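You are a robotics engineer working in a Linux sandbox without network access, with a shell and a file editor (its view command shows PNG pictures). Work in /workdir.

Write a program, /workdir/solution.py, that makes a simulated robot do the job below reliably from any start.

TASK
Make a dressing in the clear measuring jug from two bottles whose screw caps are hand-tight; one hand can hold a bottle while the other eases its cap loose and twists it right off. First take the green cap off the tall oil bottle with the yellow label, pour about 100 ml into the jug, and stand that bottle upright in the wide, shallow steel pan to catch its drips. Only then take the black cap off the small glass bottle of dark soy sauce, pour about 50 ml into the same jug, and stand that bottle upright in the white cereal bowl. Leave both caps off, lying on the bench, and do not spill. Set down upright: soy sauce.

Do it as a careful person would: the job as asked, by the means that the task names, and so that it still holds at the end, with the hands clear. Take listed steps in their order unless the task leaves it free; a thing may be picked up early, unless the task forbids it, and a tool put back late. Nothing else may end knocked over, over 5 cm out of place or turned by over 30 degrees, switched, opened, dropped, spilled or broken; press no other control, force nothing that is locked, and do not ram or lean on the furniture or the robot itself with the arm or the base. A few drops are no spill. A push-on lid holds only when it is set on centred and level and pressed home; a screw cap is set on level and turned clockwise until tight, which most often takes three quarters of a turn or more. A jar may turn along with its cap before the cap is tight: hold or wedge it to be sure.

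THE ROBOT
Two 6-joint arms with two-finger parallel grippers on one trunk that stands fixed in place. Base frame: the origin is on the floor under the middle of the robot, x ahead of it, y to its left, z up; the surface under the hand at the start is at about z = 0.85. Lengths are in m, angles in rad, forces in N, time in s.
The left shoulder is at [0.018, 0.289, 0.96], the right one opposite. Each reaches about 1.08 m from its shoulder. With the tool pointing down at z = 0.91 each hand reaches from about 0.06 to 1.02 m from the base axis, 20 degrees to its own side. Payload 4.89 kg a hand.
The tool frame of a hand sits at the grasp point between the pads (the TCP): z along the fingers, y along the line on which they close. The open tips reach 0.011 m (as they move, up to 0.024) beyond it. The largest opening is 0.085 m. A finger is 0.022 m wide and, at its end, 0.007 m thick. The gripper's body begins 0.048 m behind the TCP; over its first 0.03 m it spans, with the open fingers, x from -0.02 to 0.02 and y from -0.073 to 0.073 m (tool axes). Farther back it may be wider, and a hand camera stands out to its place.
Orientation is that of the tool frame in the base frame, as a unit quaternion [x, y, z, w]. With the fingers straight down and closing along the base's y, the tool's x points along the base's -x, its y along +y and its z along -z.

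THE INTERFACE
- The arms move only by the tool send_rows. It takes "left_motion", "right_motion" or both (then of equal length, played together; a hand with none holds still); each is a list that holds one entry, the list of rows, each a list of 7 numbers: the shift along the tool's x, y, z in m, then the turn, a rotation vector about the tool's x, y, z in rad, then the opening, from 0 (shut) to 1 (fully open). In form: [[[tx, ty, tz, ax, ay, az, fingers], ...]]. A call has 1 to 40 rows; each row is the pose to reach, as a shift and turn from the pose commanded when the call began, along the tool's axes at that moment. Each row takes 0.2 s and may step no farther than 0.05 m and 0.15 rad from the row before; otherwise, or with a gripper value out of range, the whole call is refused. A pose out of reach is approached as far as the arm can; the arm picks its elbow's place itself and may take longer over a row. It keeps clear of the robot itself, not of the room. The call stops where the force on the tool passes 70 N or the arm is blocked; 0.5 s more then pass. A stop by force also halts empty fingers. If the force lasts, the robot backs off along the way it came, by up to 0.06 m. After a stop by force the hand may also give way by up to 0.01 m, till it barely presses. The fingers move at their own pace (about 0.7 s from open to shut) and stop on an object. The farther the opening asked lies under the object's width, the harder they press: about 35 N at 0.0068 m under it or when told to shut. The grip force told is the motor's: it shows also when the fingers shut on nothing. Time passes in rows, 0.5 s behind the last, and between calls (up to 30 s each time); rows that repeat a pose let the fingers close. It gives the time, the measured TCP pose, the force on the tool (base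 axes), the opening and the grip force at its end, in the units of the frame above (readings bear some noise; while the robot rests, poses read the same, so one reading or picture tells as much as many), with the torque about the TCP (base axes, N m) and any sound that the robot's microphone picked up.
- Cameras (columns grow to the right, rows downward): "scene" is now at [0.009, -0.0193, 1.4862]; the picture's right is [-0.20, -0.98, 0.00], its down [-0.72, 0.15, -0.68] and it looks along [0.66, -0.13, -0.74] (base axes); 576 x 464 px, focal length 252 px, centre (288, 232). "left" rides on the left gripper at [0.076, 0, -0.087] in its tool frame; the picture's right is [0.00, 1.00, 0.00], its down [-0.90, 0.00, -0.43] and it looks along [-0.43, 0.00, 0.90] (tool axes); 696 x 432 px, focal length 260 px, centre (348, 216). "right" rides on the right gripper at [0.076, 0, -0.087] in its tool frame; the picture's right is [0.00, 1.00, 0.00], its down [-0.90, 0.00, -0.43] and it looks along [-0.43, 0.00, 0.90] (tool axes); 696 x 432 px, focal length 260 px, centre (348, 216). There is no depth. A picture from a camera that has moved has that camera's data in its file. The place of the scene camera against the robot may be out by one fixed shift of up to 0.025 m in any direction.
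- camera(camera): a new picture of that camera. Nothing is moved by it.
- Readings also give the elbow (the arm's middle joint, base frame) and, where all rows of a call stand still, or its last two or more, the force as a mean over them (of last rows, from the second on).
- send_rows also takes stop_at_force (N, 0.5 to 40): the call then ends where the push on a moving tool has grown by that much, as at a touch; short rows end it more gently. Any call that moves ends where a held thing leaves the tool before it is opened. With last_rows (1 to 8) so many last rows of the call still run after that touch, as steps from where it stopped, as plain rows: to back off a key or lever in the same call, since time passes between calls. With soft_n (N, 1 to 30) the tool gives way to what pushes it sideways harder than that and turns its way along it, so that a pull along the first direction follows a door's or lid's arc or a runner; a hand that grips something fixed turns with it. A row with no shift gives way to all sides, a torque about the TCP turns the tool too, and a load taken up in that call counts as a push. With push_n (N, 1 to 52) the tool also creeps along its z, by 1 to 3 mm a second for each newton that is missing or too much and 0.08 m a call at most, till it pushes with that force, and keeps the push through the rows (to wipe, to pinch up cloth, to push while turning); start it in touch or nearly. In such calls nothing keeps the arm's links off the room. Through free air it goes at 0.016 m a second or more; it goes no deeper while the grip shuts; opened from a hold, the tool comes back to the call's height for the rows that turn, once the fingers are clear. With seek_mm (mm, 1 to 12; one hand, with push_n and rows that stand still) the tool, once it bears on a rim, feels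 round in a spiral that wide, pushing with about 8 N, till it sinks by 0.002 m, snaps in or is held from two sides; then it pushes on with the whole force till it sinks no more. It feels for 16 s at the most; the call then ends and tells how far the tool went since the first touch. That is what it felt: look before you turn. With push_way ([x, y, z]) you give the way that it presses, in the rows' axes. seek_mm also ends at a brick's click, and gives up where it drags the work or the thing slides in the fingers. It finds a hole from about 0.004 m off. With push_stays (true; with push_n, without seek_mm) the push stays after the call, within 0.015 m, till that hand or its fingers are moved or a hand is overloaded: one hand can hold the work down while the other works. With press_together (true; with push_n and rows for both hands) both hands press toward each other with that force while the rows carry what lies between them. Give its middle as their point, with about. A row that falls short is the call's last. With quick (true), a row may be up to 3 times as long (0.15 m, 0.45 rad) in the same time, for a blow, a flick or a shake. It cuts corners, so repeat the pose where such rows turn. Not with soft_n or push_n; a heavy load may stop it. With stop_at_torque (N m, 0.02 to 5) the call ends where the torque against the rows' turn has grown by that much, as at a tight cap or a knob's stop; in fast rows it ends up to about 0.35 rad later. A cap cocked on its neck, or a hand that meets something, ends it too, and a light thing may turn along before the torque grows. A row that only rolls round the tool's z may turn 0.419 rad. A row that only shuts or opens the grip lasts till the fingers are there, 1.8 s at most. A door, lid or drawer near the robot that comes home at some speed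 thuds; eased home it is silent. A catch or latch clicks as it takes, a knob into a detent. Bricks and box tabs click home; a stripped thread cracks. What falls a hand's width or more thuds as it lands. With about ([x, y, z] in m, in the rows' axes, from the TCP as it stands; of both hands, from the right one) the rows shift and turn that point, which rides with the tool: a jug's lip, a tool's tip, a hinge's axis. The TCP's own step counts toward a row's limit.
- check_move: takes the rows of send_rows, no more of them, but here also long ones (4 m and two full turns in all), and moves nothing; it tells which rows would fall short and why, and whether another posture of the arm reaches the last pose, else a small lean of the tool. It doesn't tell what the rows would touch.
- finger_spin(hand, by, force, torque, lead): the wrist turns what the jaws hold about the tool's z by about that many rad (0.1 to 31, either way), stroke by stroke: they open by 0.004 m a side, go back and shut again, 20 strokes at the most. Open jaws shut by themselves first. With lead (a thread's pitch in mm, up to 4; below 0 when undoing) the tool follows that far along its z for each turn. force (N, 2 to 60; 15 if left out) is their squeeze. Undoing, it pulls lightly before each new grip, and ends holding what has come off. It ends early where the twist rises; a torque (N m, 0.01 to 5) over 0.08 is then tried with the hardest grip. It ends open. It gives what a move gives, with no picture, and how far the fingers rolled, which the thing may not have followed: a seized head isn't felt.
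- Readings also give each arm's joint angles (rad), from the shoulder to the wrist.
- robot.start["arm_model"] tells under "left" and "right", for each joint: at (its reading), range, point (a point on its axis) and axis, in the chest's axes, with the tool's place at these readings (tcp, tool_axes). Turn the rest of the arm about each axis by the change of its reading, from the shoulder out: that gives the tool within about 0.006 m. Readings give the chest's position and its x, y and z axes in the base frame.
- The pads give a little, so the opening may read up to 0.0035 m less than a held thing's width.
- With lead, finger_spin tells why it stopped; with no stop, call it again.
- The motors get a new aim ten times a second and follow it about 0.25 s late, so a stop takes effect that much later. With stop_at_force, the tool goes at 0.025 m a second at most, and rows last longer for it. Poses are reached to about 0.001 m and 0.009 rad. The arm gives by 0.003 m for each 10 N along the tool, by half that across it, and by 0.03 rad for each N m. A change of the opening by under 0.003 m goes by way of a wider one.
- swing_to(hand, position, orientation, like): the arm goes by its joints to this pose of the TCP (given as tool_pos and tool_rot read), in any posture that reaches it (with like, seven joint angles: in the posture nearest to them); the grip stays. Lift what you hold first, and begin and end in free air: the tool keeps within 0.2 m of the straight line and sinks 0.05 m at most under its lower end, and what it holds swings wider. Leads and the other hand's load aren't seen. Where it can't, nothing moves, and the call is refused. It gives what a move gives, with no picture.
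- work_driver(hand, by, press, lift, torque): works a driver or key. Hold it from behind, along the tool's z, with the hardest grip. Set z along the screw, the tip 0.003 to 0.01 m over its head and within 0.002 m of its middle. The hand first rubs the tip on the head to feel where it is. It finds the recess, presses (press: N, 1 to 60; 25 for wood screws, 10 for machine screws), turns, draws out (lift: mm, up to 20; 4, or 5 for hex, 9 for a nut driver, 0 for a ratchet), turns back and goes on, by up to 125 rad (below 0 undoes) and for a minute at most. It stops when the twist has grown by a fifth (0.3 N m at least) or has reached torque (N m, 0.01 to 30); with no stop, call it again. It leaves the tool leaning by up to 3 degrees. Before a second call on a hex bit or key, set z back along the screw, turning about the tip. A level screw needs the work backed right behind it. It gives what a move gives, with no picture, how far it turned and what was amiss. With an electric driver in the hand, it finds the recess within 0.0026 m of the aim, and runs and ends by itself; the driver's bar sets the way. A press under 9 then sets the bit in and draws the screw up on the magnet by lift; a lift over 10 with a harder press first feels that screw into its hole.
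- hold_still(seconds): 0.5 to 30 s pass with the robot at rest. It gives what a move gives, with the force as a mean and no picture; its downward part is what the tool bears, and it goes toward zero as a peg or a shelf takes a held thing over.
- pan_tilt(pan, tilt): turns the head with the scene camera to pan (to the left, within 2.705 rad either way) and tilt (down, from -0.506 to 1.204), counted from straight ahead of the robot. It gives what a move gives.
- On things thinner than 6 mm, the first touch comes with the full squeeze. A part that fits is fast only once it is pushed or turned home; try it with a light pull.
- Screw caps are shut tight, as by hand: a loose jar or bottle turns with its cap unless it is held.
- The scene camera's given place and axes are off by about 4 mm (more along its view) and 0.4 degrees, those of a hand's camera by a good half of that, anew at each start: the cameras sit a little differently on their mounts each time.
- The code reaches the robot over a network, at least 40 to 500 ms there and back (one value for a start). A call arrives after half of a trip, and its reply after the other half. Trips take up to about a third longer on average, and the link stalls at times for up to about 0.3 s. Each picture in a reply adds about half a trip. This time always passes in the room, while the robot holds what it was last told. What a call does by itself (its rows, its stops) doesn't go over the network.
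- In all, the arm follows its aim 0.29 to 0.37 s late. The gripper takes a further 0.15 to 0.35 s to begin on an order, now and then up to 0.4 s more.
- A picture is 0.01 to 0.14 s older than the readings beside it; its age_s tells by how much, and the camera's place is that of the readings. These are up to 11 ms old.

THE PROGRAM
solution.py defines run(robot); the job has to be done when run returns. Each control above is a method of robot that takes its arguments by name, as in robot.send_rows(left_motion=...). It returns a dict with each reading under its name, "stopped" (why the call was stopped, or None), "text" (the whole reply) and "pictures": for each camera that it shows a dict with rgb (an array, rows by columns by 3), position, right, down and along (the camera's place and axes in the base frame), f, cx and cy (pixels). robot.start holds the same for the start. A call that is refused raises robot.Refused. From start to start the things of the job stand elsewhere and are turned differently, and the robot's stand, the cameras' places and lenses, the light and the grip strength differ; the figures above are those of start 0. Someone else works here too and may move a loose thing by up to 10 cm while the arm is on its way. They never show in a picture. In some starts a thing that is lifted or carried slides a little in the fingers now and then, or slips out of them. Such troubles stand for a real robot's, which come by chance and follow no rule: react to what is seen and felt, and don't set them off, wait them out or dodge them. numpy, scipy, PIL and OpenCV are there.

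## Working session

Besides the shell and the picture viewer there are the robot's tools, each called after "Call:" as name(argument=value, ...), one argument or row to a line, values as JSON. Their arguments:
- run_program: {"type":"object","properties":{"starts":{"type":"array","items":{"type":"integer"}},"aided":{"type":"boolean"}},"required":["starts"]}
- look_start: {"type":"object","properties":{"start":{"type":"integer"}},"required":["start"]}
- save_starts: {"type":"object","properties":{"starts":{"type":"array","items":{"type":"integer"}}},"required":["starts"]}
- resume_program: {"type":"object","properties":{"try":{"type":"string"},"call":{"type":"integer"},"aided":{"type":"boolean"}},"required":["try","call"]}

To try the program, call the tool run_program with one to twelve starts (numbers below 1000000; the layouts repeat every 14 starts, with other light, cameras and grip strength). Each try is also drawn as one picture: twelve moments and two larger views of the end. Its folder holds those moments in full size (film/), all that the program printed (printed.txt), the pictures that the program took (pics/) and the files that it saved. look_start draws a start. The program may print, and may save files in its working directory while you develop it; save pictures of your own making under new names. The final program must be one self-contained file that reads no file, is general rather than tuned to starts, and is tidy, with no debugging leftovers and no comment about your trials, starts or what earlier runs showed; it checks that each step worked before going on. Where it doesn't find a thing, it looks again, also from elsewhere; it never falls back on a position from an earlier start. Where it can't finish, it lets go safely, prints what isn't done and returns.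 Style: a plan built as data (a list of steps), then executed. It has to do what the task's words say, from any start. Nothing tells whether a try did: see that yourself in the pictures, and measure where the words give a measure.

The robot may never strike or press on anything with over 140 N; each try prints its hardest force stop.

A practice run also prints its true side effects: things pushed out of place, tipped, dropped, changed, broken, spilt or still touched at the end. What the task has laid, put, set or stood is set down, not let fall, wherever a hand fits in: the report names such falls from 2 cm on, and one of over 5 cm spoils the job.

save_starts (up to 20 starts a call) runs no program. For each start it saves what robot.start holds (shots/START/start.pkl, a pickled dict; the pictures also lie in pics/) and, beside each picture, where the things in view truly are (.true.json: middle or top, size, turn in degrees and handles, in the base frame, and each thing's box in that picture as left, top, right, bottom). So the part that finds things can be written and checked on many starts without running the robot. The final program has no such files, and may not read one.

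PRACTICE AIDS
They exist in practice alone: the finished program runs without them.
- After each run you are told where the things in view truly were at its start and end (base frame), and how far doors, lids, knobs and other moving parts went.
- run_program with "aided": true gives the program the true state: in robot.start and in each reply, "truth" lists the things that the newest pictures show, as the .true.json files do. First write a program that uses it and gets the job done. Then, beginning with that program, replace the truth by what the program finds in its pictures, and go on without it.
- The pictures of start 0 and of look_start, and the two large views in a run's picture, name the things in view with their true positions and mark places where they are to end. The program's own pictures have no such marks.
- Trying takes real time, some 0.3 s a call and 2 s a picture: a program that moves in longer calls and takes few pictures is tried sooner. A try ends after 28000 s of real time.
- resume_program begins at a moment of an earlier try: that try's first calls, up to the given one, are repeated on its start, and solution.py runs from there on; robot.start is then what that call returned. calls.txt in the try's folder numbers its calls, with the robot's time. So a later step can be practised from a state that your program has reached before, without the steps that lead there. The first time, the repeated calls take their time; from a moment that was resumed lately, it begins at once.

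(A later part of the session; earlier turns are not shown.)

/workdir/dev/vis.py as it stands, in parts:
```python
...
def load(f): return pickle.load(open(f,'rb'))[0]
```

```bash
cd /workdir; awk '/STEP lay the black/,0' runs/014_start51/log.txt | sed 's/  */ /g' | cut -c1-170 | head -70; echo =====;  awk '/STEP lay the green/,/STEP mislead pan/' runs/014_start53/log.txt | sed 's/  */ /g' | cut -c1-170
```

```text
 368.4 #158 STEP lay the black cap on the bench
 368.4 #158 > set_aside
 368.4 #158 route right [0.625 0.15 0.902] 2 top 1.05 room 0.007 0.1s
 377.3 #160 stop send_rows right [0.6254, 0.1508, 0.8739] [-0.1, -0.3, 1.2] 0.0271 stopped in row 17 (right hand): TOUCH 
 377.3 #160 down soy cap [0.625 0.151 0.85 ] slide 2
 378.8 #161 fingers right 0.061 0.0606 0.1 [0.2, 0.2, -0.1]
 380.7 #162 route right [0.616 0.146 1.129] 3 top 1.13 room 0.036 0.1s
 388.4 #165 locate soy cap 1 [0.63 0.15] 0.26 err [ 5.4 -0.7] 0.2s
 388.4 #165 route right [0.508 0.083 1.092] 1 top 1.09 room 0.084 0.0s
 390.8 #167 locate soy cap 2 [0.628 0.153] 0.70 err [2.9 2.3] 0.3s
 390.8 #167 STEP drop soy
 390.8 #167 route right [ 0.42 -0.4 1.28] 1 top 1.28 room 0.103 0.0s
 395.4 #168 > set_aside
 396.9 #169 route left [0.525 0.225 0.965] 1 top 0.97 room 0.055 0.0s
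 401.6 #171 stop send_rows left [0.5252, 0.2247, 0.9654] [0.1, 0.3, 0.4] 0.0389 stopped in row 2 (left hand): TOUCH 
 403.1 #172 PRINT drop soy: the soy met something on its way down
 403.1 #172 > recover
 404.7 #173 STEP drop soy
 404.7 #173 route right [ 0.42 -0.4 1.28] 1 top 1.28 room 0.170 0.0s
 406.0 #174 > set_aside
 406.0 #174 route left [0.475 0.125 0.965] 2 top 1.02 room 0.025 0.1s
 411.6 #176 stop send_rows left [0.4739, 0.1244, 0.9657] [0.1, -0.8, 0.2] 0.0389 stopped in row 2 (left hand): TOUCH 
 413.1 #177 PRINT drop soy: the soy met something on its way down
 413.1 #177 > recover
 414.7 #178 STEP drop soy
 414.7 #178 route right [ 0.42 -0.4 1.28] 1 top 1.28 room 0.170 0.0s
 415.9 #179 > set_aside
 415.9 #179 route left [0.425 0.025 0.965] 2 top 1.00 room 0.019 0.1s
 421.8 #181 stop send_rows left [0.4259, 0.025, 0.9655] [-0.4, -0.1, 0.2] 0.0389 stopped in row 3 (left hand): TOUCH 
 423.2 #182 PRINT drop soy: the soy met something on its way down
 423.2 #182 > recover
 424.8 #183 STEP drop soy
 424.8 #183 route right [ 0.42 -0.4 1.28] 1 top 1.28 room 0.170 0.0s
 426.1 #184 > set_aside
 426.1 #184 route left [0.525 0.075 0.965] 2 top 1.02 room 0.024 0.1s
 432.3 #186 stop send_rows left [0.5253, 0.0746, 0.9657] [0.3, -1.1, 0.4] 0.0389 stopped in row 2 (left hand): TOUCH 
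 433.8 #187 PRINT drop soy: the soy met something on its way down
 433.8 #187 > recover
 435.4 #188 > give_up
 435.4 #188 route right [ 0.42 -0.4 1.28] 1 top 1.28 room 0.170 0.0s
 436.6 #189 > set_aside
 436.6 #189 route left [ 0.575 -0.025 0.965] 2 top 1.02 room 0.025 0.1s
 442.6 #191 stop send_rows left [0.5749, -0.0256, 0.9656] [0.3, 0.0, 1.1] 0.0389 stopped in row 2 (left hand): TOUCH 
 444.1 #192 PRINT not done: drop soy; mislead soy; mislead bowl; stand the soy sauce bottle in the bowl; take the hands away
 444.1 #192 END
=====
 130.5 #45 STEP lay the green cap on the bench
 130.5 #45 > set_aside
 130.5 #45 route right [ 0.35 -0.125 0.902] 3 top 1.16 room 0.003 0.1s
 137.5 #46 stop send_rows right [0.3509, -0.1246, 0.9021] [1.2, 0.3, 0.9] 0.0001 stopped in row 27 (right hand): the held thing left the tool 
 137.5 #46 PRINT lay the green cap on the bench: the oil cap has slipped out of the right hand
 137.5 #46 > recover
 140.8 #48 fingers right 0.034 0.034 0.0 [-0.5, 0.7, 0.0]
 143.1 #49 STEP lay the green cap on the bench
 143.1 #49 route right [ 0.399 -0.097 1.124] 1 top 1.12 room 0.039 0.0s
 148.9 #51 locate oil cap 1 [ 0.356 -0.128] 0.02 err [ 8.8 -119.6] 0.2s
 148.9 #51 route right [ 0.285 -0.162 1.118] 1 top 1.12 room 0.093 0.0s
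 151.9 #53 locate oil cap 2 [ 0.346 -0.008] 0.72 err [-1.2 0.4] 0.3s
 151.9 #53 STEP regrip oil
 151.9 #53 route right [ 0.42 -0.4 1.28] 1 top 1.28 room 0.116 0.0s
 155.9 #54 > set_aside
 157.6 #55 route left [0.5 0. 0.998] 1 top 1.00 room 0.055 0.0s
 165.4 #57 stop send_rows left [0.5007, 0.0003, 0.9685] [-0.1, -0.6, -6.7] 0.0755 stopped in row 17 (left hand): TOUCH 
 165.4 #57 down oil [ 0.501 -0.001 0.85 ] slide 0
 167.0 #58 fingers left 0.085 0.0853 0.1 [0.0, -0.6, 0.1]
 169.5 #59 route right [0.548 0.027 1.198] 1 top 1.20 room 0.054 0.0s
 173.4 #61 locate open oil 1 [ 0.498 -0.001] 0.83 err [-3.4 -0.6] 0.5s
 173.4 #61 route right [ 0.42 -0.4 1.28] 1 top 1.28 room 0.055 0.0s
 178.2 #62 route left [0.451 0.07 0.974] 1 top 0.97 room 0.032 0.0s
 186.3 #66 fingers left 0 0.0758 39.9 [-0.2, -0.4, -0.4]
 186.3 #67 inhand left oil [18. -0. 1.] tilt 0 model 0 gap 0.0758 z 0.968
 186.3 #68 sag -3
 189.0 #70 sag -1
 189.0 #70 STEP aim oil
 189.0 #70 route right [ 0.519 -0.249 1.116] 1 top 1.12 room 0.102 0.0s
 192.3 #72 locate jug 1 [ 0.474 -0.28 ] 0.68 err [-1. 2.7] 0.5s
 192.3 #72 handle 278 err -1
 192.3 #73 sag -1
 192.3 #74 sag -1
 192.3 #74 > mislead jug [ 0.474 -0.28 ] -> [ 0.484 -0.189]
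 192.3 #74 route right [ 0.427 -0.287 1.086] 1 top 1.09 room 0.072 0.0s
 199.2 #76 locate jug 1 [ 0.472 -0.282] 0.44 err [-3.5 0.3] 0.5s
 199.2 #76 route right [ 0.54 -0.287 1.086] 1 top 1.09 room 0.040 0.0s
 203.3 #78 locate jug 2 [ 0.477 -0.282] 0.40 err [1.5 0.3] 0.5s
 203.3 #78 handle 54 err 135
 203.3 #79 sag -2
 203.3 #80 sag -1
 203.3 #80 route right [ 0.42 -0.38 1.086] 1 top 1.09 room 0.044 0.0s
 210.3 #82 locate jug 1 [ 0.472 -0.284] 0.57 err [-3.5 -1.7] 0.5s
 210.3 #82 route left [ 0.477 -0.081 1.01 ] 1 top 1.01 room 0.057 0.0s
 215.1 #84 sag -3
 215.1 #84 route right [ 0.415 -0.382 1.086] 1 top 1.09 room 0.081 0.0s
 217.6 #86 locate jug 1 [ 0.471 -0.284] 0.59 err [-4.5 -1.7] 0.4s
 222.0 #87 route right [ 0.414 -0.382 1.086] 1 top 1.09 room 0.071 0.0s
 224.0 #89 locate jug 1 [ 0.471 -0.284] 0.59 err [-4.5 -1.7] 0.3s
 224.0 #89 REFUSED send_rows row 1 steps farther than a row can; nothing moved
 224.0 #89 PRINT aim oil: send_rows was refused: row 1 steps farther than a row can; nothing moved
 224.0 #89 > recover
 226.8 #90 REFUSED send_rows row 1 steps farther than a row can; nothing moved
 226.8 #90 > recover
 228.7 #91 REFUSED send_rows row 1 steps farther than a row can; nothing moved
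 228.7 #91 STEP aim oil
 228.7 #91 route right [ 0.518 -0.312 1.116] 1 top 1.12 room 0.057 0.0s
 233.2 #93 locate jug 1 [ 0.475 -0.277] 0.17 err [-0.5 5.3] 0.4s
 233.2 #93 route right [ 0.461 -0.29 1.202] 1 top 1.20 room 0.042 0.0s
 237.1 #95 locate jug 2 [ 0.473 -0.28 ] 0.67 err [-2.5 2.3] 0.4s
 237.1 #95 handle 279 err 0
 237.1 #96 sag -3
 237.1 #97 sag -3
 237.1 #97 > mislead jug [ 0.473 -0.28 ] -> [ 0.46 -0.323]
 237.1 #97 route right [ 0.403 -0.421 1.086] 1 top 1.09 room 0.061 0.0s
 243.0 #99 locate jug 1 [ 0.47 -0.286] 0.48 err [-5.2 -3.6] 0.4s
 243.0 #99 route right [ 0.516 -0.421 1.086] 1 top 1.09 room 0.058 0.0s
 247.0 #101 locate jug 2 [ 0.471 -0.285] 0.48 err [-4.2 -2.6] 0.4s
 247.0 #101 handle 284 err 5
 247.0 #102 sag -3
 247.0 #103 sag -3
 247.0 #103 route right [ 0.414 -0.383 1.086] 1 top 1.09 room 0.070 0.0s
 253.3 #105 locate jug 1 [ 0.47 -0.284] 0.59 err [-5.2 -1.6] 0.4s
 253.3 #105 route left [ 0.572 -0.111 1.06 ] 1 top 1.06 room 0.024 0.0s
 257.6 #107 sag -2
 257.6 #107 route right [ 0.413 -0.382 1.086] 1 top 1.09 room 0.084 0.0s
 260.0 #109 locate jug 1 [ 0.471 -0.284] 0.59 err [-4.2 -1.6] 0.4s
 266.3 #110 route right [ 0.414 -0.382 1.086] 1 top 1.09 room 0.084 0.0s
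 268.4 #112 locate jug 1 [ 0.471 -0.283] 0.60 err [-4.2 -0.6] 0.4s
 274.7 #113 STEP mislead pan
```

```bash
cd /workdir; echo handle errs:; grep -h "handle" runs/01[34]_*/log.txt | awk '{print $NF}' | tr '\n' ' '; echo; echo flats; grep -h "flats" runs/01[34]_*/log.txt | awk '{print $NF}' | tr '\n' ' '; echo; for d in runs/014_start*; do echo "== ${d: -2}"; grep -E "TRUTH MOVED|search|text:" $d/log.txt | cut -c1-170|head -5;  grep -E "locate" $d/log.txt | sed 's/\[/ /g; s/\]/ /g' | awk -v d=${d: -2} '{for(i=1;i<=NF;i++) if($i=="err"){ e=sqrt($(i+1)^2+$(i+2)^2); if(e>11 || $(i-1)<0.38) print $0}}' | sed 's/  */ /g' | cut -c1-100; done
```

```text
handle errs:
0 1 2 0 -108 1 0 0 0 0 115 -1 1 0 0 -1 0 0 -1 0 0 0 1 2 -1 0 -1 0 0 0 0 0 0 0 1 0 -1 1 -1 0 -2 151 -2 1 99 -1 0 1 1 -1 -1 -105 0 0 0 0 2 1 142 1 1 172 -2 -1 135 0 5 0 0 -3 
flats
-1 1 -4 3 4 3 4 -2 2 -2 1 6 2 -1 -1 -2 -3 -2 0 -2 0 2 -2 -6 2 -1 -1 11 0 -2 3 -4 0 -2 2 -2 2 
== 42
  18.0 #12   > search
 18.0 #12 locate soy 6 0.552 0.138 0.35 err -1. -2. 3.3s
== 43
 391.7 #153 locate soy cap 1 0.632 0.132 0.19 err 7.8 -18.1 0.2s
 394.4 #155 locate soy cap 2 0.64 0.157 0.11 err 15.8 7.4 0.2s
 398.0 #157 locate soy cap 2 0.626 0.134 0.56 err 2.3 -15.6 0.2s
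 448.9 #176 locate open soy 1 0.566 0.161 0.31 err 66.3 -13.2 0.6s
== 45
 298.6 #113 locate soy 1 0.492 0.147 0.15 err 215.9 2.3 0.6s
 301.4 #115 locate soy 2 0.296 0.139 0.07 err 19.9 -5.7 0.6s
== 46
 17.4 #12 locate pan 6 0.875 0.229 0.45 err -6. -11. 2.6s
 374.1 #142 locate soy cap 1 0.771 0.119 0.22 err 145.9 -81.6 0.2s
== 47
 346.1 #114    text: heard: crack
 542.2 #184    text: the left forearm leant on something, up to 56 N
 543.8 #185    text: the left forearm leant on something, up to 162 N
 545.5 #186    text: the left forearm leant on something, up to 57 N
 548.1 #187    text: the left forearm leant on something, up to 39 N
== 48
  17.1 #12   > search
 17.1 #12 locate oil 6 0.545 0.431 0.19 err 22. 413. 2.5s
 167.6 #62 locate open oil 1 0.539 0.046 0.00 err -14.1 -2.1 0.6s
 479.3 #196 locate open soy 1 0.524 0.226 0.37 err -1.5 -0.4 0.3s
== 49
 260.8 #98 locate pan 1 0.792 0.123 0.58 err -5.8 -11.6 0.6s
 274.7 #104 locate pan 1 0.79 0.125 0.60 err -7.8 -9.6 0.7s
== 50
 250.5 #90    text: heard: crack, crack
== 51
  17.3 #12   > search
 17.3 #12 locate pan 6 0.788 0.147 0.32 err -5. -3. 2.3s
 388.4 #165 locate soy cap 1 0.63 0.15 0.26 err 5.4 -0.7 0.2s
== 52
 277.1 #107 locate pan 1 0.76 0.142 0.57 err 2.7 -12.8 0.5s
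== 53
 148.9 #51 locate oil cap 1 0.356 -0.128 0.02 err 8.8 -119.6 0.2s
 233.2 #93 locate jug 1 0.475 -0.277 0.17 err -0.5 5.3 0.4s
 289.0 #119 locate pan 1 0.81 0.111 0.54 err -7.6 -10.2 0.5s
== 54
 171.7 #62 locate open oil 1 0.59 0.028 0.51 err -11.5 3.7 0.6s
 275.8 #108 locate soy 1 0.529 0.08 0.18 err 187.5 -77.4 0.6s
 278.6 #110 locate soy 2 0.246 -0.044 0.20 err -95.5 -201.4 0.6s
```

```bash
cd /workdir; sed -n '1,/STEP take the green/p' runs/014_start48/log.txt | grep -v route | sed 's/  */ /g'; grep "locate oil" runs/014_start48/log.txt | head; grep -B1 "handle" runs/01[34]_*/log.txt | awk '/locate/{l=$0} /handle/{if($NF>15||$NF<-15) print l, $0}' | sed 's/  */ /g; s/runs.//g; s/.log.txt.//g' | cut -c1-170; python3 - <<'E'
import pickle,glob,numpy as np
from PIL import Image
fs=sorted(glob.glob('runs/014_start48/v*.pkl'))[:6]
ims=[np.asarray(pickle.load(open(f,'rb'))[0]['rgb'],np.uint8) for f in fs]
Image.fromarray(np.vstack([np.hstack(ims[:2]),np.hstack(ims[2:4]),np.hstack(ims[4:])])).save('m.png')
E
```

```text
 0.0 #0 variant 1
 0.0 #0 STEP find the things
 17.1 #12 locate oil 6 [0.545 0.431] 0.19 err [ 22. 413.] 2.5s
 17.1 #12 > search
 22.3 #14 locate oil 3 [0.527 0.025] 0.59 err [3.5 7. ] 1.7s
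 22.3 #14 locate bowl 7 [ 0.684 -0.053] 0.77 err [1. 2.] 2.5s
 22.3 #14 locate soy 7 [0.491 0.302] 0.56 err [2. 0.5] 3.5s
 22.3 #14 locate pan 7 [0.921 0.228] 0.51 err [1. 1.] 2.5s
 22.3 #14 locate jug 7 [ 0.513 -0.129] 0.53 err [2.2 5.5] 3.1s
 22.3 #14 handle 270 err -1
 40.3 #15 STEP mislead oil
 40.3 #15 > mislead oil [0.527 0.025] -> [0.575 0.05 ]
 40.3 #15 STEP take the green cap off the oil bottle
  17.1 #12    locate oil 6 [0.545 0.431] 0.19 err [ 22. 413.] 2.5s
  22.3 #14    locate oil 3 [0.527 0.025] 0.59 err [3.5 7. ] 1.7s
  45.1 #18    locate oil 1 [0.525 0.019] 0.58 err [1.9 1.2] 0.4s
  51.7 #20    locate oil 2 [0.523 0.019] 0.54 err [-0.1  1.2] 0.4s
  54.0 #22    locate oil 1 [0.521 0.018] 0.59 err [-2.1 -0.3] 0.3s
  62.6 #25    locate oil 1 [0.526 0.018] 0.58 err [2.9 0.2] 0.3s
  68.3 #27    locate oil 1 [0.524 0.021] 0.60 err [0.9 3.5] 0.4s
 147.6 #54    locate oil cap 1 [ 0.35  -0.048] 0.84 err [-0.1  3.3] 0.3s
013_start27 154.9 #52 locate jug 1 [ 0.457 -0.138] 0.77 err [-0.6 -1.3] 0.6s 013_start27 154.9 #52 handle 173 err -108
013_start29 162.5 #50 locate jug 1 [ 0.498 -0.302] 0.79 err [-3.6 4. ] 0.6s 013_start29 162.5 #50 handle 41 err 115
014_start43 201.1 #77 locate jug 2 [ 0.504 -0.305] 0.41 err [2.9 1.1] 0.4s 014_start43 201.1 #77 handle 77 err 151
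014_start45 458.6 #177 locate jug 2 [ 0.456 -0.3 ] 0.49 err [1.3 0.6] 0.4s 014_start45 458.6 #177 handle 1 err 99
014_start48 203.6 #82 locate jug 2 [ 0.511 -0.129] 0.47 err [0.6 5.3] 0.4s 014_start48 203.6 #82 handle 166 err -105
014_start51 191.7 #79 locate jug 2 [ 0.523 -0.35 ] 0.51 err [-1.3 -1.6] 0.4s 014_start51 191.7 #79 handle 212 err 142
014_start52 218.8 #80 locate jug 2 [ 0.464 -0.166] 0.44 err [ 0.5 -3.1] 0.4s 014_start52 218.8 #80 handle 222 err 172
014_start53 203.3 #78 locate jug 2 [ 0.477 -0.282] 0.40 err [1.5 0.3] 0.5s 014_start53 203.3 #78 handle 54 err 135
```

View /workdir/m.png

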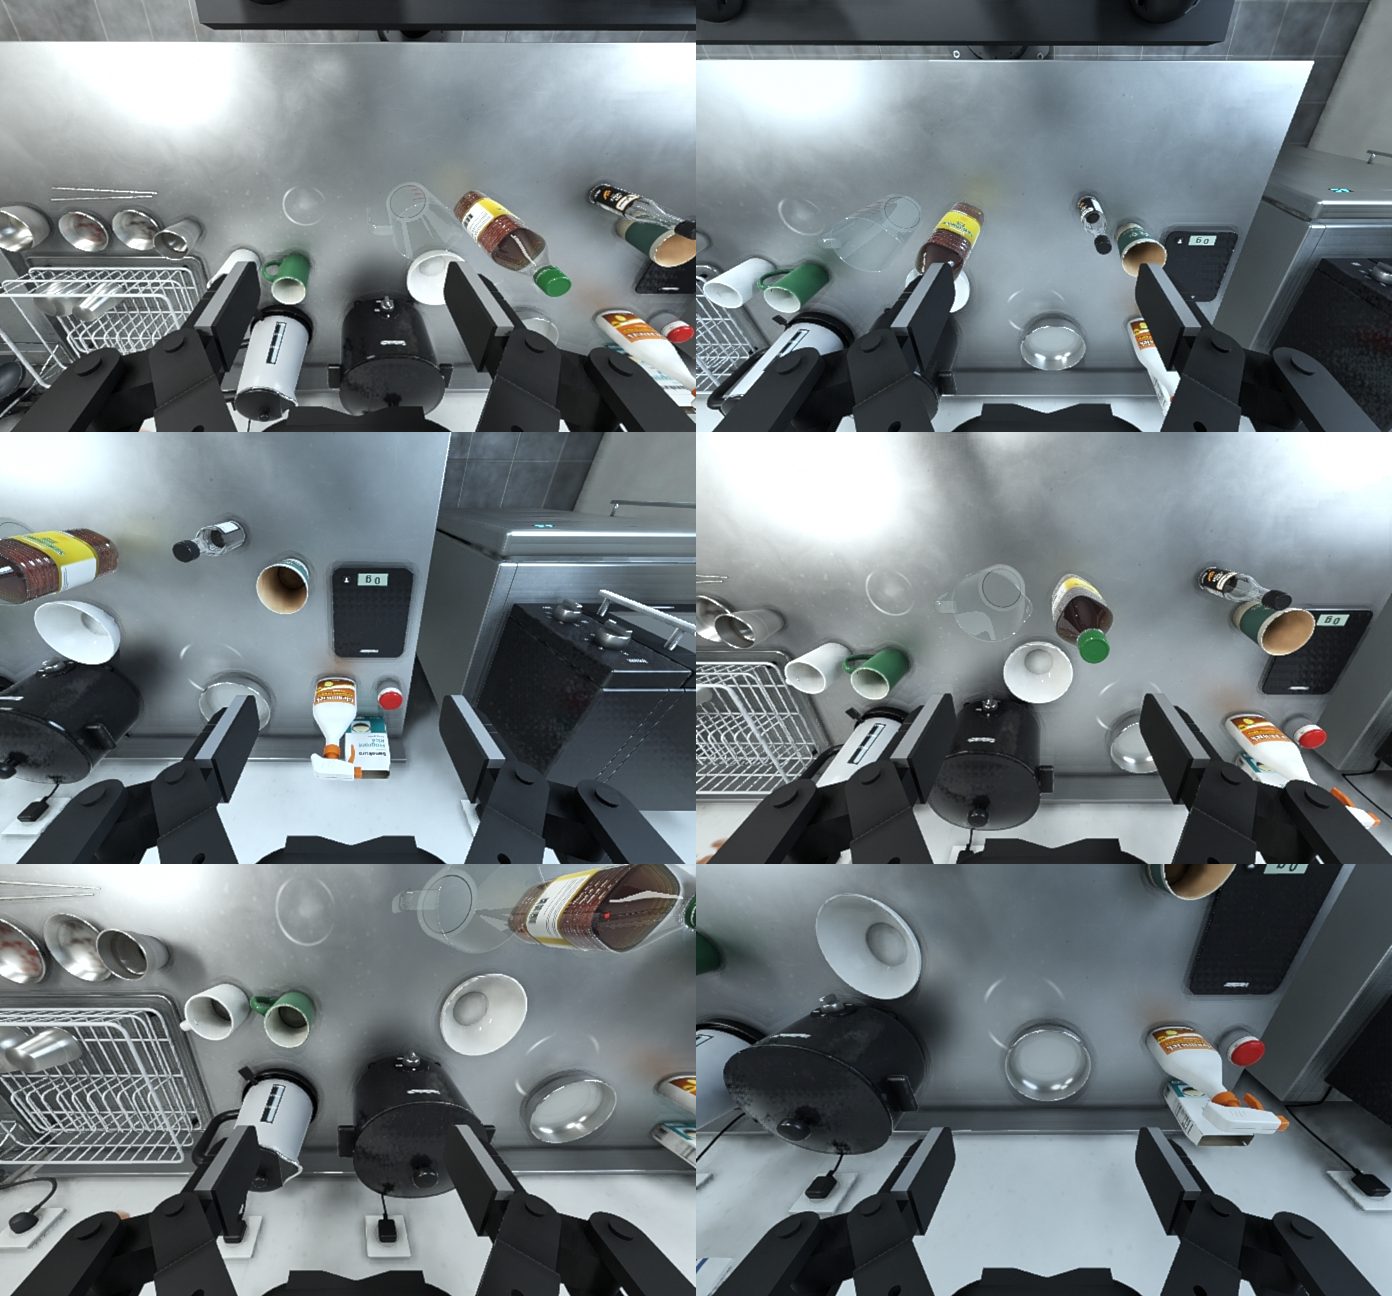

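```bash
cd /workdir && wc -l src/*.py dev/*.py && cat dev/build.sh dev/both.sh && cat src/a_head.py src/b_body.py
```

```text
    28 src/a_head.py
   180 src/b_body.py
   195 src/c_vision.py
    45 src/d_clutter.py
   356 src/e_scene.py
   105 src/f_rig.py
    54 src/g_dose.py
   485 src/h_job.py
    72 dev/base.py
    31 dev/data.py
    93 dev/debug.py
    24 dev/e1.py
    21 dev/e2.py
    29 dev/e3.py
    60 dev/e4.py
    15 dev/e5.py
    11 dev/e6.py
    26 dev/e7.py
    15 dev/extra.py
    30 dev/force.py
     8 dev/held.py
    24 dev/level.py
   144 dev/mock.py
    15 dev/mont.py
    29 dev/samples.py
    14 dev/tc.py
    20 dev/tfind.py
    24 dev/tp.py
    12 dev/tp2.py
    76 dev/train.py
    15 dev/tsag.py
    30 dev/tsag2.py
    12 dev/tv.py
    23 dev/vis.py
  2321 total
#!/bin/sh
cd /workdir; cat src/[a-z]_*.py > solution.py
[ "$1" = final ] || cat dev/debug.py >> solution.py
python3 -m py_compile solution.py && rm -rf __pycache__
#!/bin/sh
cd /workdir; export OMP_NUM_THREADS=1 OPENBLAS_NUM_THREADS=1
python3 dev/mock.py 0,1,2,3,4,5,6 "$@" > /tmp/a.txt 2>&1 &
python3 dev/mock.py 7,8,9,10,11,12,13 "$@" > /tmp/b.txt 2>&1; wait; cat /tmp/a.txt /tmp/b.txt | cut -c1-230
"""Make a dressing: uncap two bottles, dose each into the jug by weight, stand them in their dishes.

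The right hand works from above: it looks, brings a bottle by its cap and unscrews it.
The left hand grips the bottle from the side, pours and sets it down.
"""
import itertools
import math
from collections.abc import Callable
from contextlib import suppress
from dataclasses import dataclass

import cv2
import numpy as np
from scipy import ndimage
from scipy.sparse.csgraph import dijkstra
from scipy.spatial.distance import cdist
from scipy.spatial.transform import Rotation

BENCH = 0.85
UP = np.array([0.0, 0.0, 1.0])
WORK_AREA = ((0.16, 1.10), (-0.62, 0.56))
FULL_GAP = 0.085


class Failed(Exception):
    """A step did not work."""


# ---------------------------------------------------------------- poses and the robot's body

SHOULDER = np.array([0.06, 0.42, 0.96])
UPPER_ARM, FOREARM, SIDE_OFFSET, WRIST, HAND = 0.425, 0.392, 0.134, 0.1, 0.242
JOINT_LOW = np.array([-2.88, -1.09, 0.2, -1.08, -2.79, -2.98])
JOINT_HIGH = np.array([2.88, 1.88, 2.57, 4.68, 2.79, 2.98])
MIRROR = np.diag([1.0, -1.0, 1.0])
CAMERA_AT = np.array([0.076, 0.0, -0.087])


def turn(axis, angle):
    return Rotation.from_rotvec(np.asarray(axis, float) * angle).as_matrix()


def heading(angle):
    return np.array([math.cos(angle), math.sin(angle), 0.0])


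def bearing(vector):
    return math.atan2(vector[1], vector[0])


def at(place, height):
    """The point at a height over the bench."""
    return np.array([place[0], place[1], BENCH + height])


def pose(position, axes):
    matrix = np.eye(4)
    matrix[:3, :3], matrix[:3, 3] = axes, position
    return matrix


def upright(place, yaw, height=0.0):
    """The pose of a thing that stands at a place, with its foot at a height over the bench."""
    return pose(at(place, height), turn(UP, yaw))


def shifted(matrix, by):
    return pose(matrix[:3, 3] + by, matrix[:3, :3])


def backed(matrix, by):
    return shifted(matrix, -by * matrix[:3, 2])


def from_side(yaw, dip=0.0):
    """Tool axes with the fingers along the heading, dipped, and the camera on top."""
    return turn(UP, yaw) @ turn([0, 1, 0], dip) @ np.array([[0, 0, 1.0], [0, -1, 0], [1, 0, 0]])


def from_above(yaw, lean=0.0):
    """Tool axes with the fingers down, leaning toward the heading, and the camera behind."""
    return turn(UP, yaw) @ turn([0, 1, 0], -lean) @ np.diag([-1.0, 1.0, -1.0])


def blend(start, end, shares):
    """Poses at the given shares of the straight way from one pose to another."""
    spin = Rotation.from_matrix(end[:3, :3] @ start[:3, :3].T).as_rotvec()
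    poses = np.repeat([start], len(shares), axis=0)
    poses[:, :3, 3] += np.outer(shares, end[:3, 3] - start[:3, 3])
    poses[:, :3, :3] = Rotation.from_rotvec(np.outer(shares, spin)).as_matrix() @ start[:3, :3]
    return poses


def along(corners, step, angle_step, eased=False):
    """Poses from the first corner (left out) to the last; eased, they slow down at each corner."""
    poses = []
    for start, end in zip(corners, corners[1:]):
        angle = Rotation.from_matrix(end[:3, :3] @ start[:3, :3].T).magnitude()
        steps = max(np.linalg.norm(end[:3, 3] - start[:3, 3]) / step, angle / angle_step)
        if steps > 1e-4:
            count = math.ceil(steps + (2 if eased else 0))
            speeds = np.minimum(np.minimum(np.arange(count), np.arange(count)[::-1]) + 1, 3 if eased else 1)
            poses += list(blend(start, end, np.cumsum(speeds) / speeds.sum()))
    return np.array(poses or [corners[-1]])


def hand_balls(gap):
    """Balls (x, y, z, radius) that cover the hand, in tool axes."""
    balls = [(0, 0, z, 0.041) for z in np.arange(-0.265, -0.11, 0.025)]
    balls += [(0, 0, -0.09, 0.033), (0.078, 0, -0.088, 0.022), (0.05, 0, -0.105, 0.012)]
    for side in (1, -1):
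        balls += [(0, side * (gap / 2 + 0.003), z, 0.012) for z in (0.006, -0.015)]
        balls += [(0, side * (gap / 2 + 0.013), -0.04, 0.02), (0, side * 0.052, -0.072, 0.022),
                  (0, side * 0.018, -0.068, 0.022)]
    return np.array(balls)


def placed(poses, balls):
    """Balls given in a thing's own axes, at each of the poses."""
    poses = np.reshape(poses, (-1, 4, 4))
    centres = np.einsum("nij,kj->nki", poses[:, :3, :3], balls[:, :3]) + poses[:, None, :3, 3]
    return np.dstack([centres, np.broadcast_to(balls[:, 3], centres.shape[:2])])


def posture(hand, poses, gap=FULL_GAP, wrist=None):
    """For each pose: the six joint angles (NaN if out of reach) and balls that cover the arm.

    The right wrist keeps its first posture; the left is turned over so as to clear the bench.
    """
    poses = np.asarray(poses).reshape(-1, 4, 4)
    wrist = wrist or (-1 if hand == "left" else 1)
    flip = np.eye(3) if hand == "left" else MIRROR
    axes, tcp = flip @ poses[:, :3, :3] @ flip, poses[:, :3, 3] @ flip
    dot = lambda a, b: (a * b).sum(axis=-1)
    x, z = axes[:, :, 0], axes[:, :, 2]
    last = tcp - HAND * z - SHOULDER
    with np.errstate(invalid="ignore", divide="ignore"):
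        pan = np.arctan2(last[:, 1], last[:, 0]) + np.arcsin(SIDE_OFFSET / np.hypot(last[:, 0], last[:, 1]))
        out = np.stack([np.cos(pan), np.sin(pan), 0 * pan], axis=1)
        left = np.cross(UP, out)
        bend = wrist * np.arccos(-dot(z, left))
        link = -np.cross(left, z) / np.sin(bend)[:, None]
        middle = last - WRIST * link
        far, high = dot(middle, out), middle[:, 2]
        elbow = np.arccos((far ** 2 + high ** 2 - UPPER_ARM ** 2 - FOREARM ** 2) / (2 * UPPER_ARM * FOREARM))
        lift = np.arctan2(far, high) - np.arctan2(FOREARM * np.sin(elbow), UPPER_ARM + FOREARM * np.cos(elbow))
        nod = (lift + elbow - np.arctan2(-link[:, 2], dot(link, out)) + 1.15) % (2 * np.pi) - 1.15
        roll = np.arctan2(dot(np.cross(link, x), z), -dot(link, x))
    joints = np.stack([-pan, lift, elbow, nod, bend, roll], axis=1)
    knee = UPPER_ARM * (np.sin(lift)[:, None] * out + np.cos(lift)[:, None] * UP)
    first = middle + SIDE_OFFSET * left
    chain = [(0.3 * knee - SIDE_OFFSET * left, knee - SIDE_OFFSET * left, 0.062, 6), (knee, first, 0.054, 11),
             (first + 0.02 * left, middle, 0.048, 5), (middle - 0.02 * link, last, 0.044, 4)]
    arm = [np.c_[(a + (b - a) * k + SHOULDER) @ flip, np.full(len(a), radius)]
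           for a, b, radius, count in chain for k in np.linspace(0, 1, count)]
    return joints, np.hstack([np.nan_to_num(np.stack(arm, axis=1)), placed(poses, hand_balls(gap))])


def joint_gap(joints):
    """How far the joints are from their ends and the wrist from lying straight, counted as a distance."""
    margin = np.minimum(np.minimum(joints - JOINT_LOW, JOINT_HIGH - joints).min(axis=1), abs(joints[:, 4]) - 0.31)
    return np.minimum(0.5 * margin, 0.25 * (JOINT_HIGH[2] - joints[:, 2]))


def trunk_balls():
    """The mast and the two shoulder columns."""
    mast = [(-0.03, 0.0, z, 0.06) for z in np.arange(0.8, 1.6, 0.06)]
    columns = [(SHOULDER[0], side * SHOULDER[1], z, 0.075) for side in (1, -1) for z in (0.84, 0.9, 0.96)]
    return np.array(mast + columns)


def ball_gap(balls, others):
    """For each set of balls, its least distance to the other balls."""
    apart = (cdist(balls[..., :3].reshape(-1, 3), others[:, :3]) - others[:, 3]).min(axis=1)
    return (apart.reshape(balls.shape[:2]) - balls[..., 3]).min(axis=1)


def pair_gap(balls, others):
    """For each set of balls, its least distance to the matching set of other balls."""
    first, second = balls[:, None], others[:, :, None]
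    return (np.linalg.norm(first[..., :3] - second[..., :3], axis=-1) - first[..., 3] - second[..., 3]).min(axis=(1, 2))


def body_gap(balls):
    """For each set of an arm's balls, how far its outer part is from its upper arm and the trunk."""
    return np.minimum(pair_gap(balls[:, :6], balls[:, 17:]), ball_gap(balls[:, 12:], trunk_balls()))


def hidden_share(eye, marks, balls):
    """The share of the marks that the balls hide from an eye."""
    lengths = np.linalg.norm(marks - eye, axis=1, keepdims=True)
    towards = (marks - eye) / lengths @ (balls[:, :3] - eye).T
    nearest = np.clip(towards, 0, lengths)
    apart = ((balls[:, :3] - eye) ** 2).sum(axis=1) - 2 * nearest * towards + nearest ** 2
    return (apart < (balls[:, 3] + 0.01) ** 2).any(axis=1).mean()


def post_gap(balls, posts):
    """For each set of balls, its least distance to upright posts (x, y, radius, top)."""
    if not len(posts):
        return np.full(len(balls), np.inf)
    posts = np.asarray(posts)
    beside = np.hypot(balls[..., :1] - posts[:, 0], balls[..., 1:2] - posts[:, 1]) - posts[:, 2]
    above = balls[..., 2:3] - posts[:, 3]
    apart = np.hypot(np.maximum(beside, 0), np.maximum(above, 0)) + np.minimum(np.maximum(beside, above), 0)
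    return (apart - balls[..., 3:]).min(axis=(1, 2))
```

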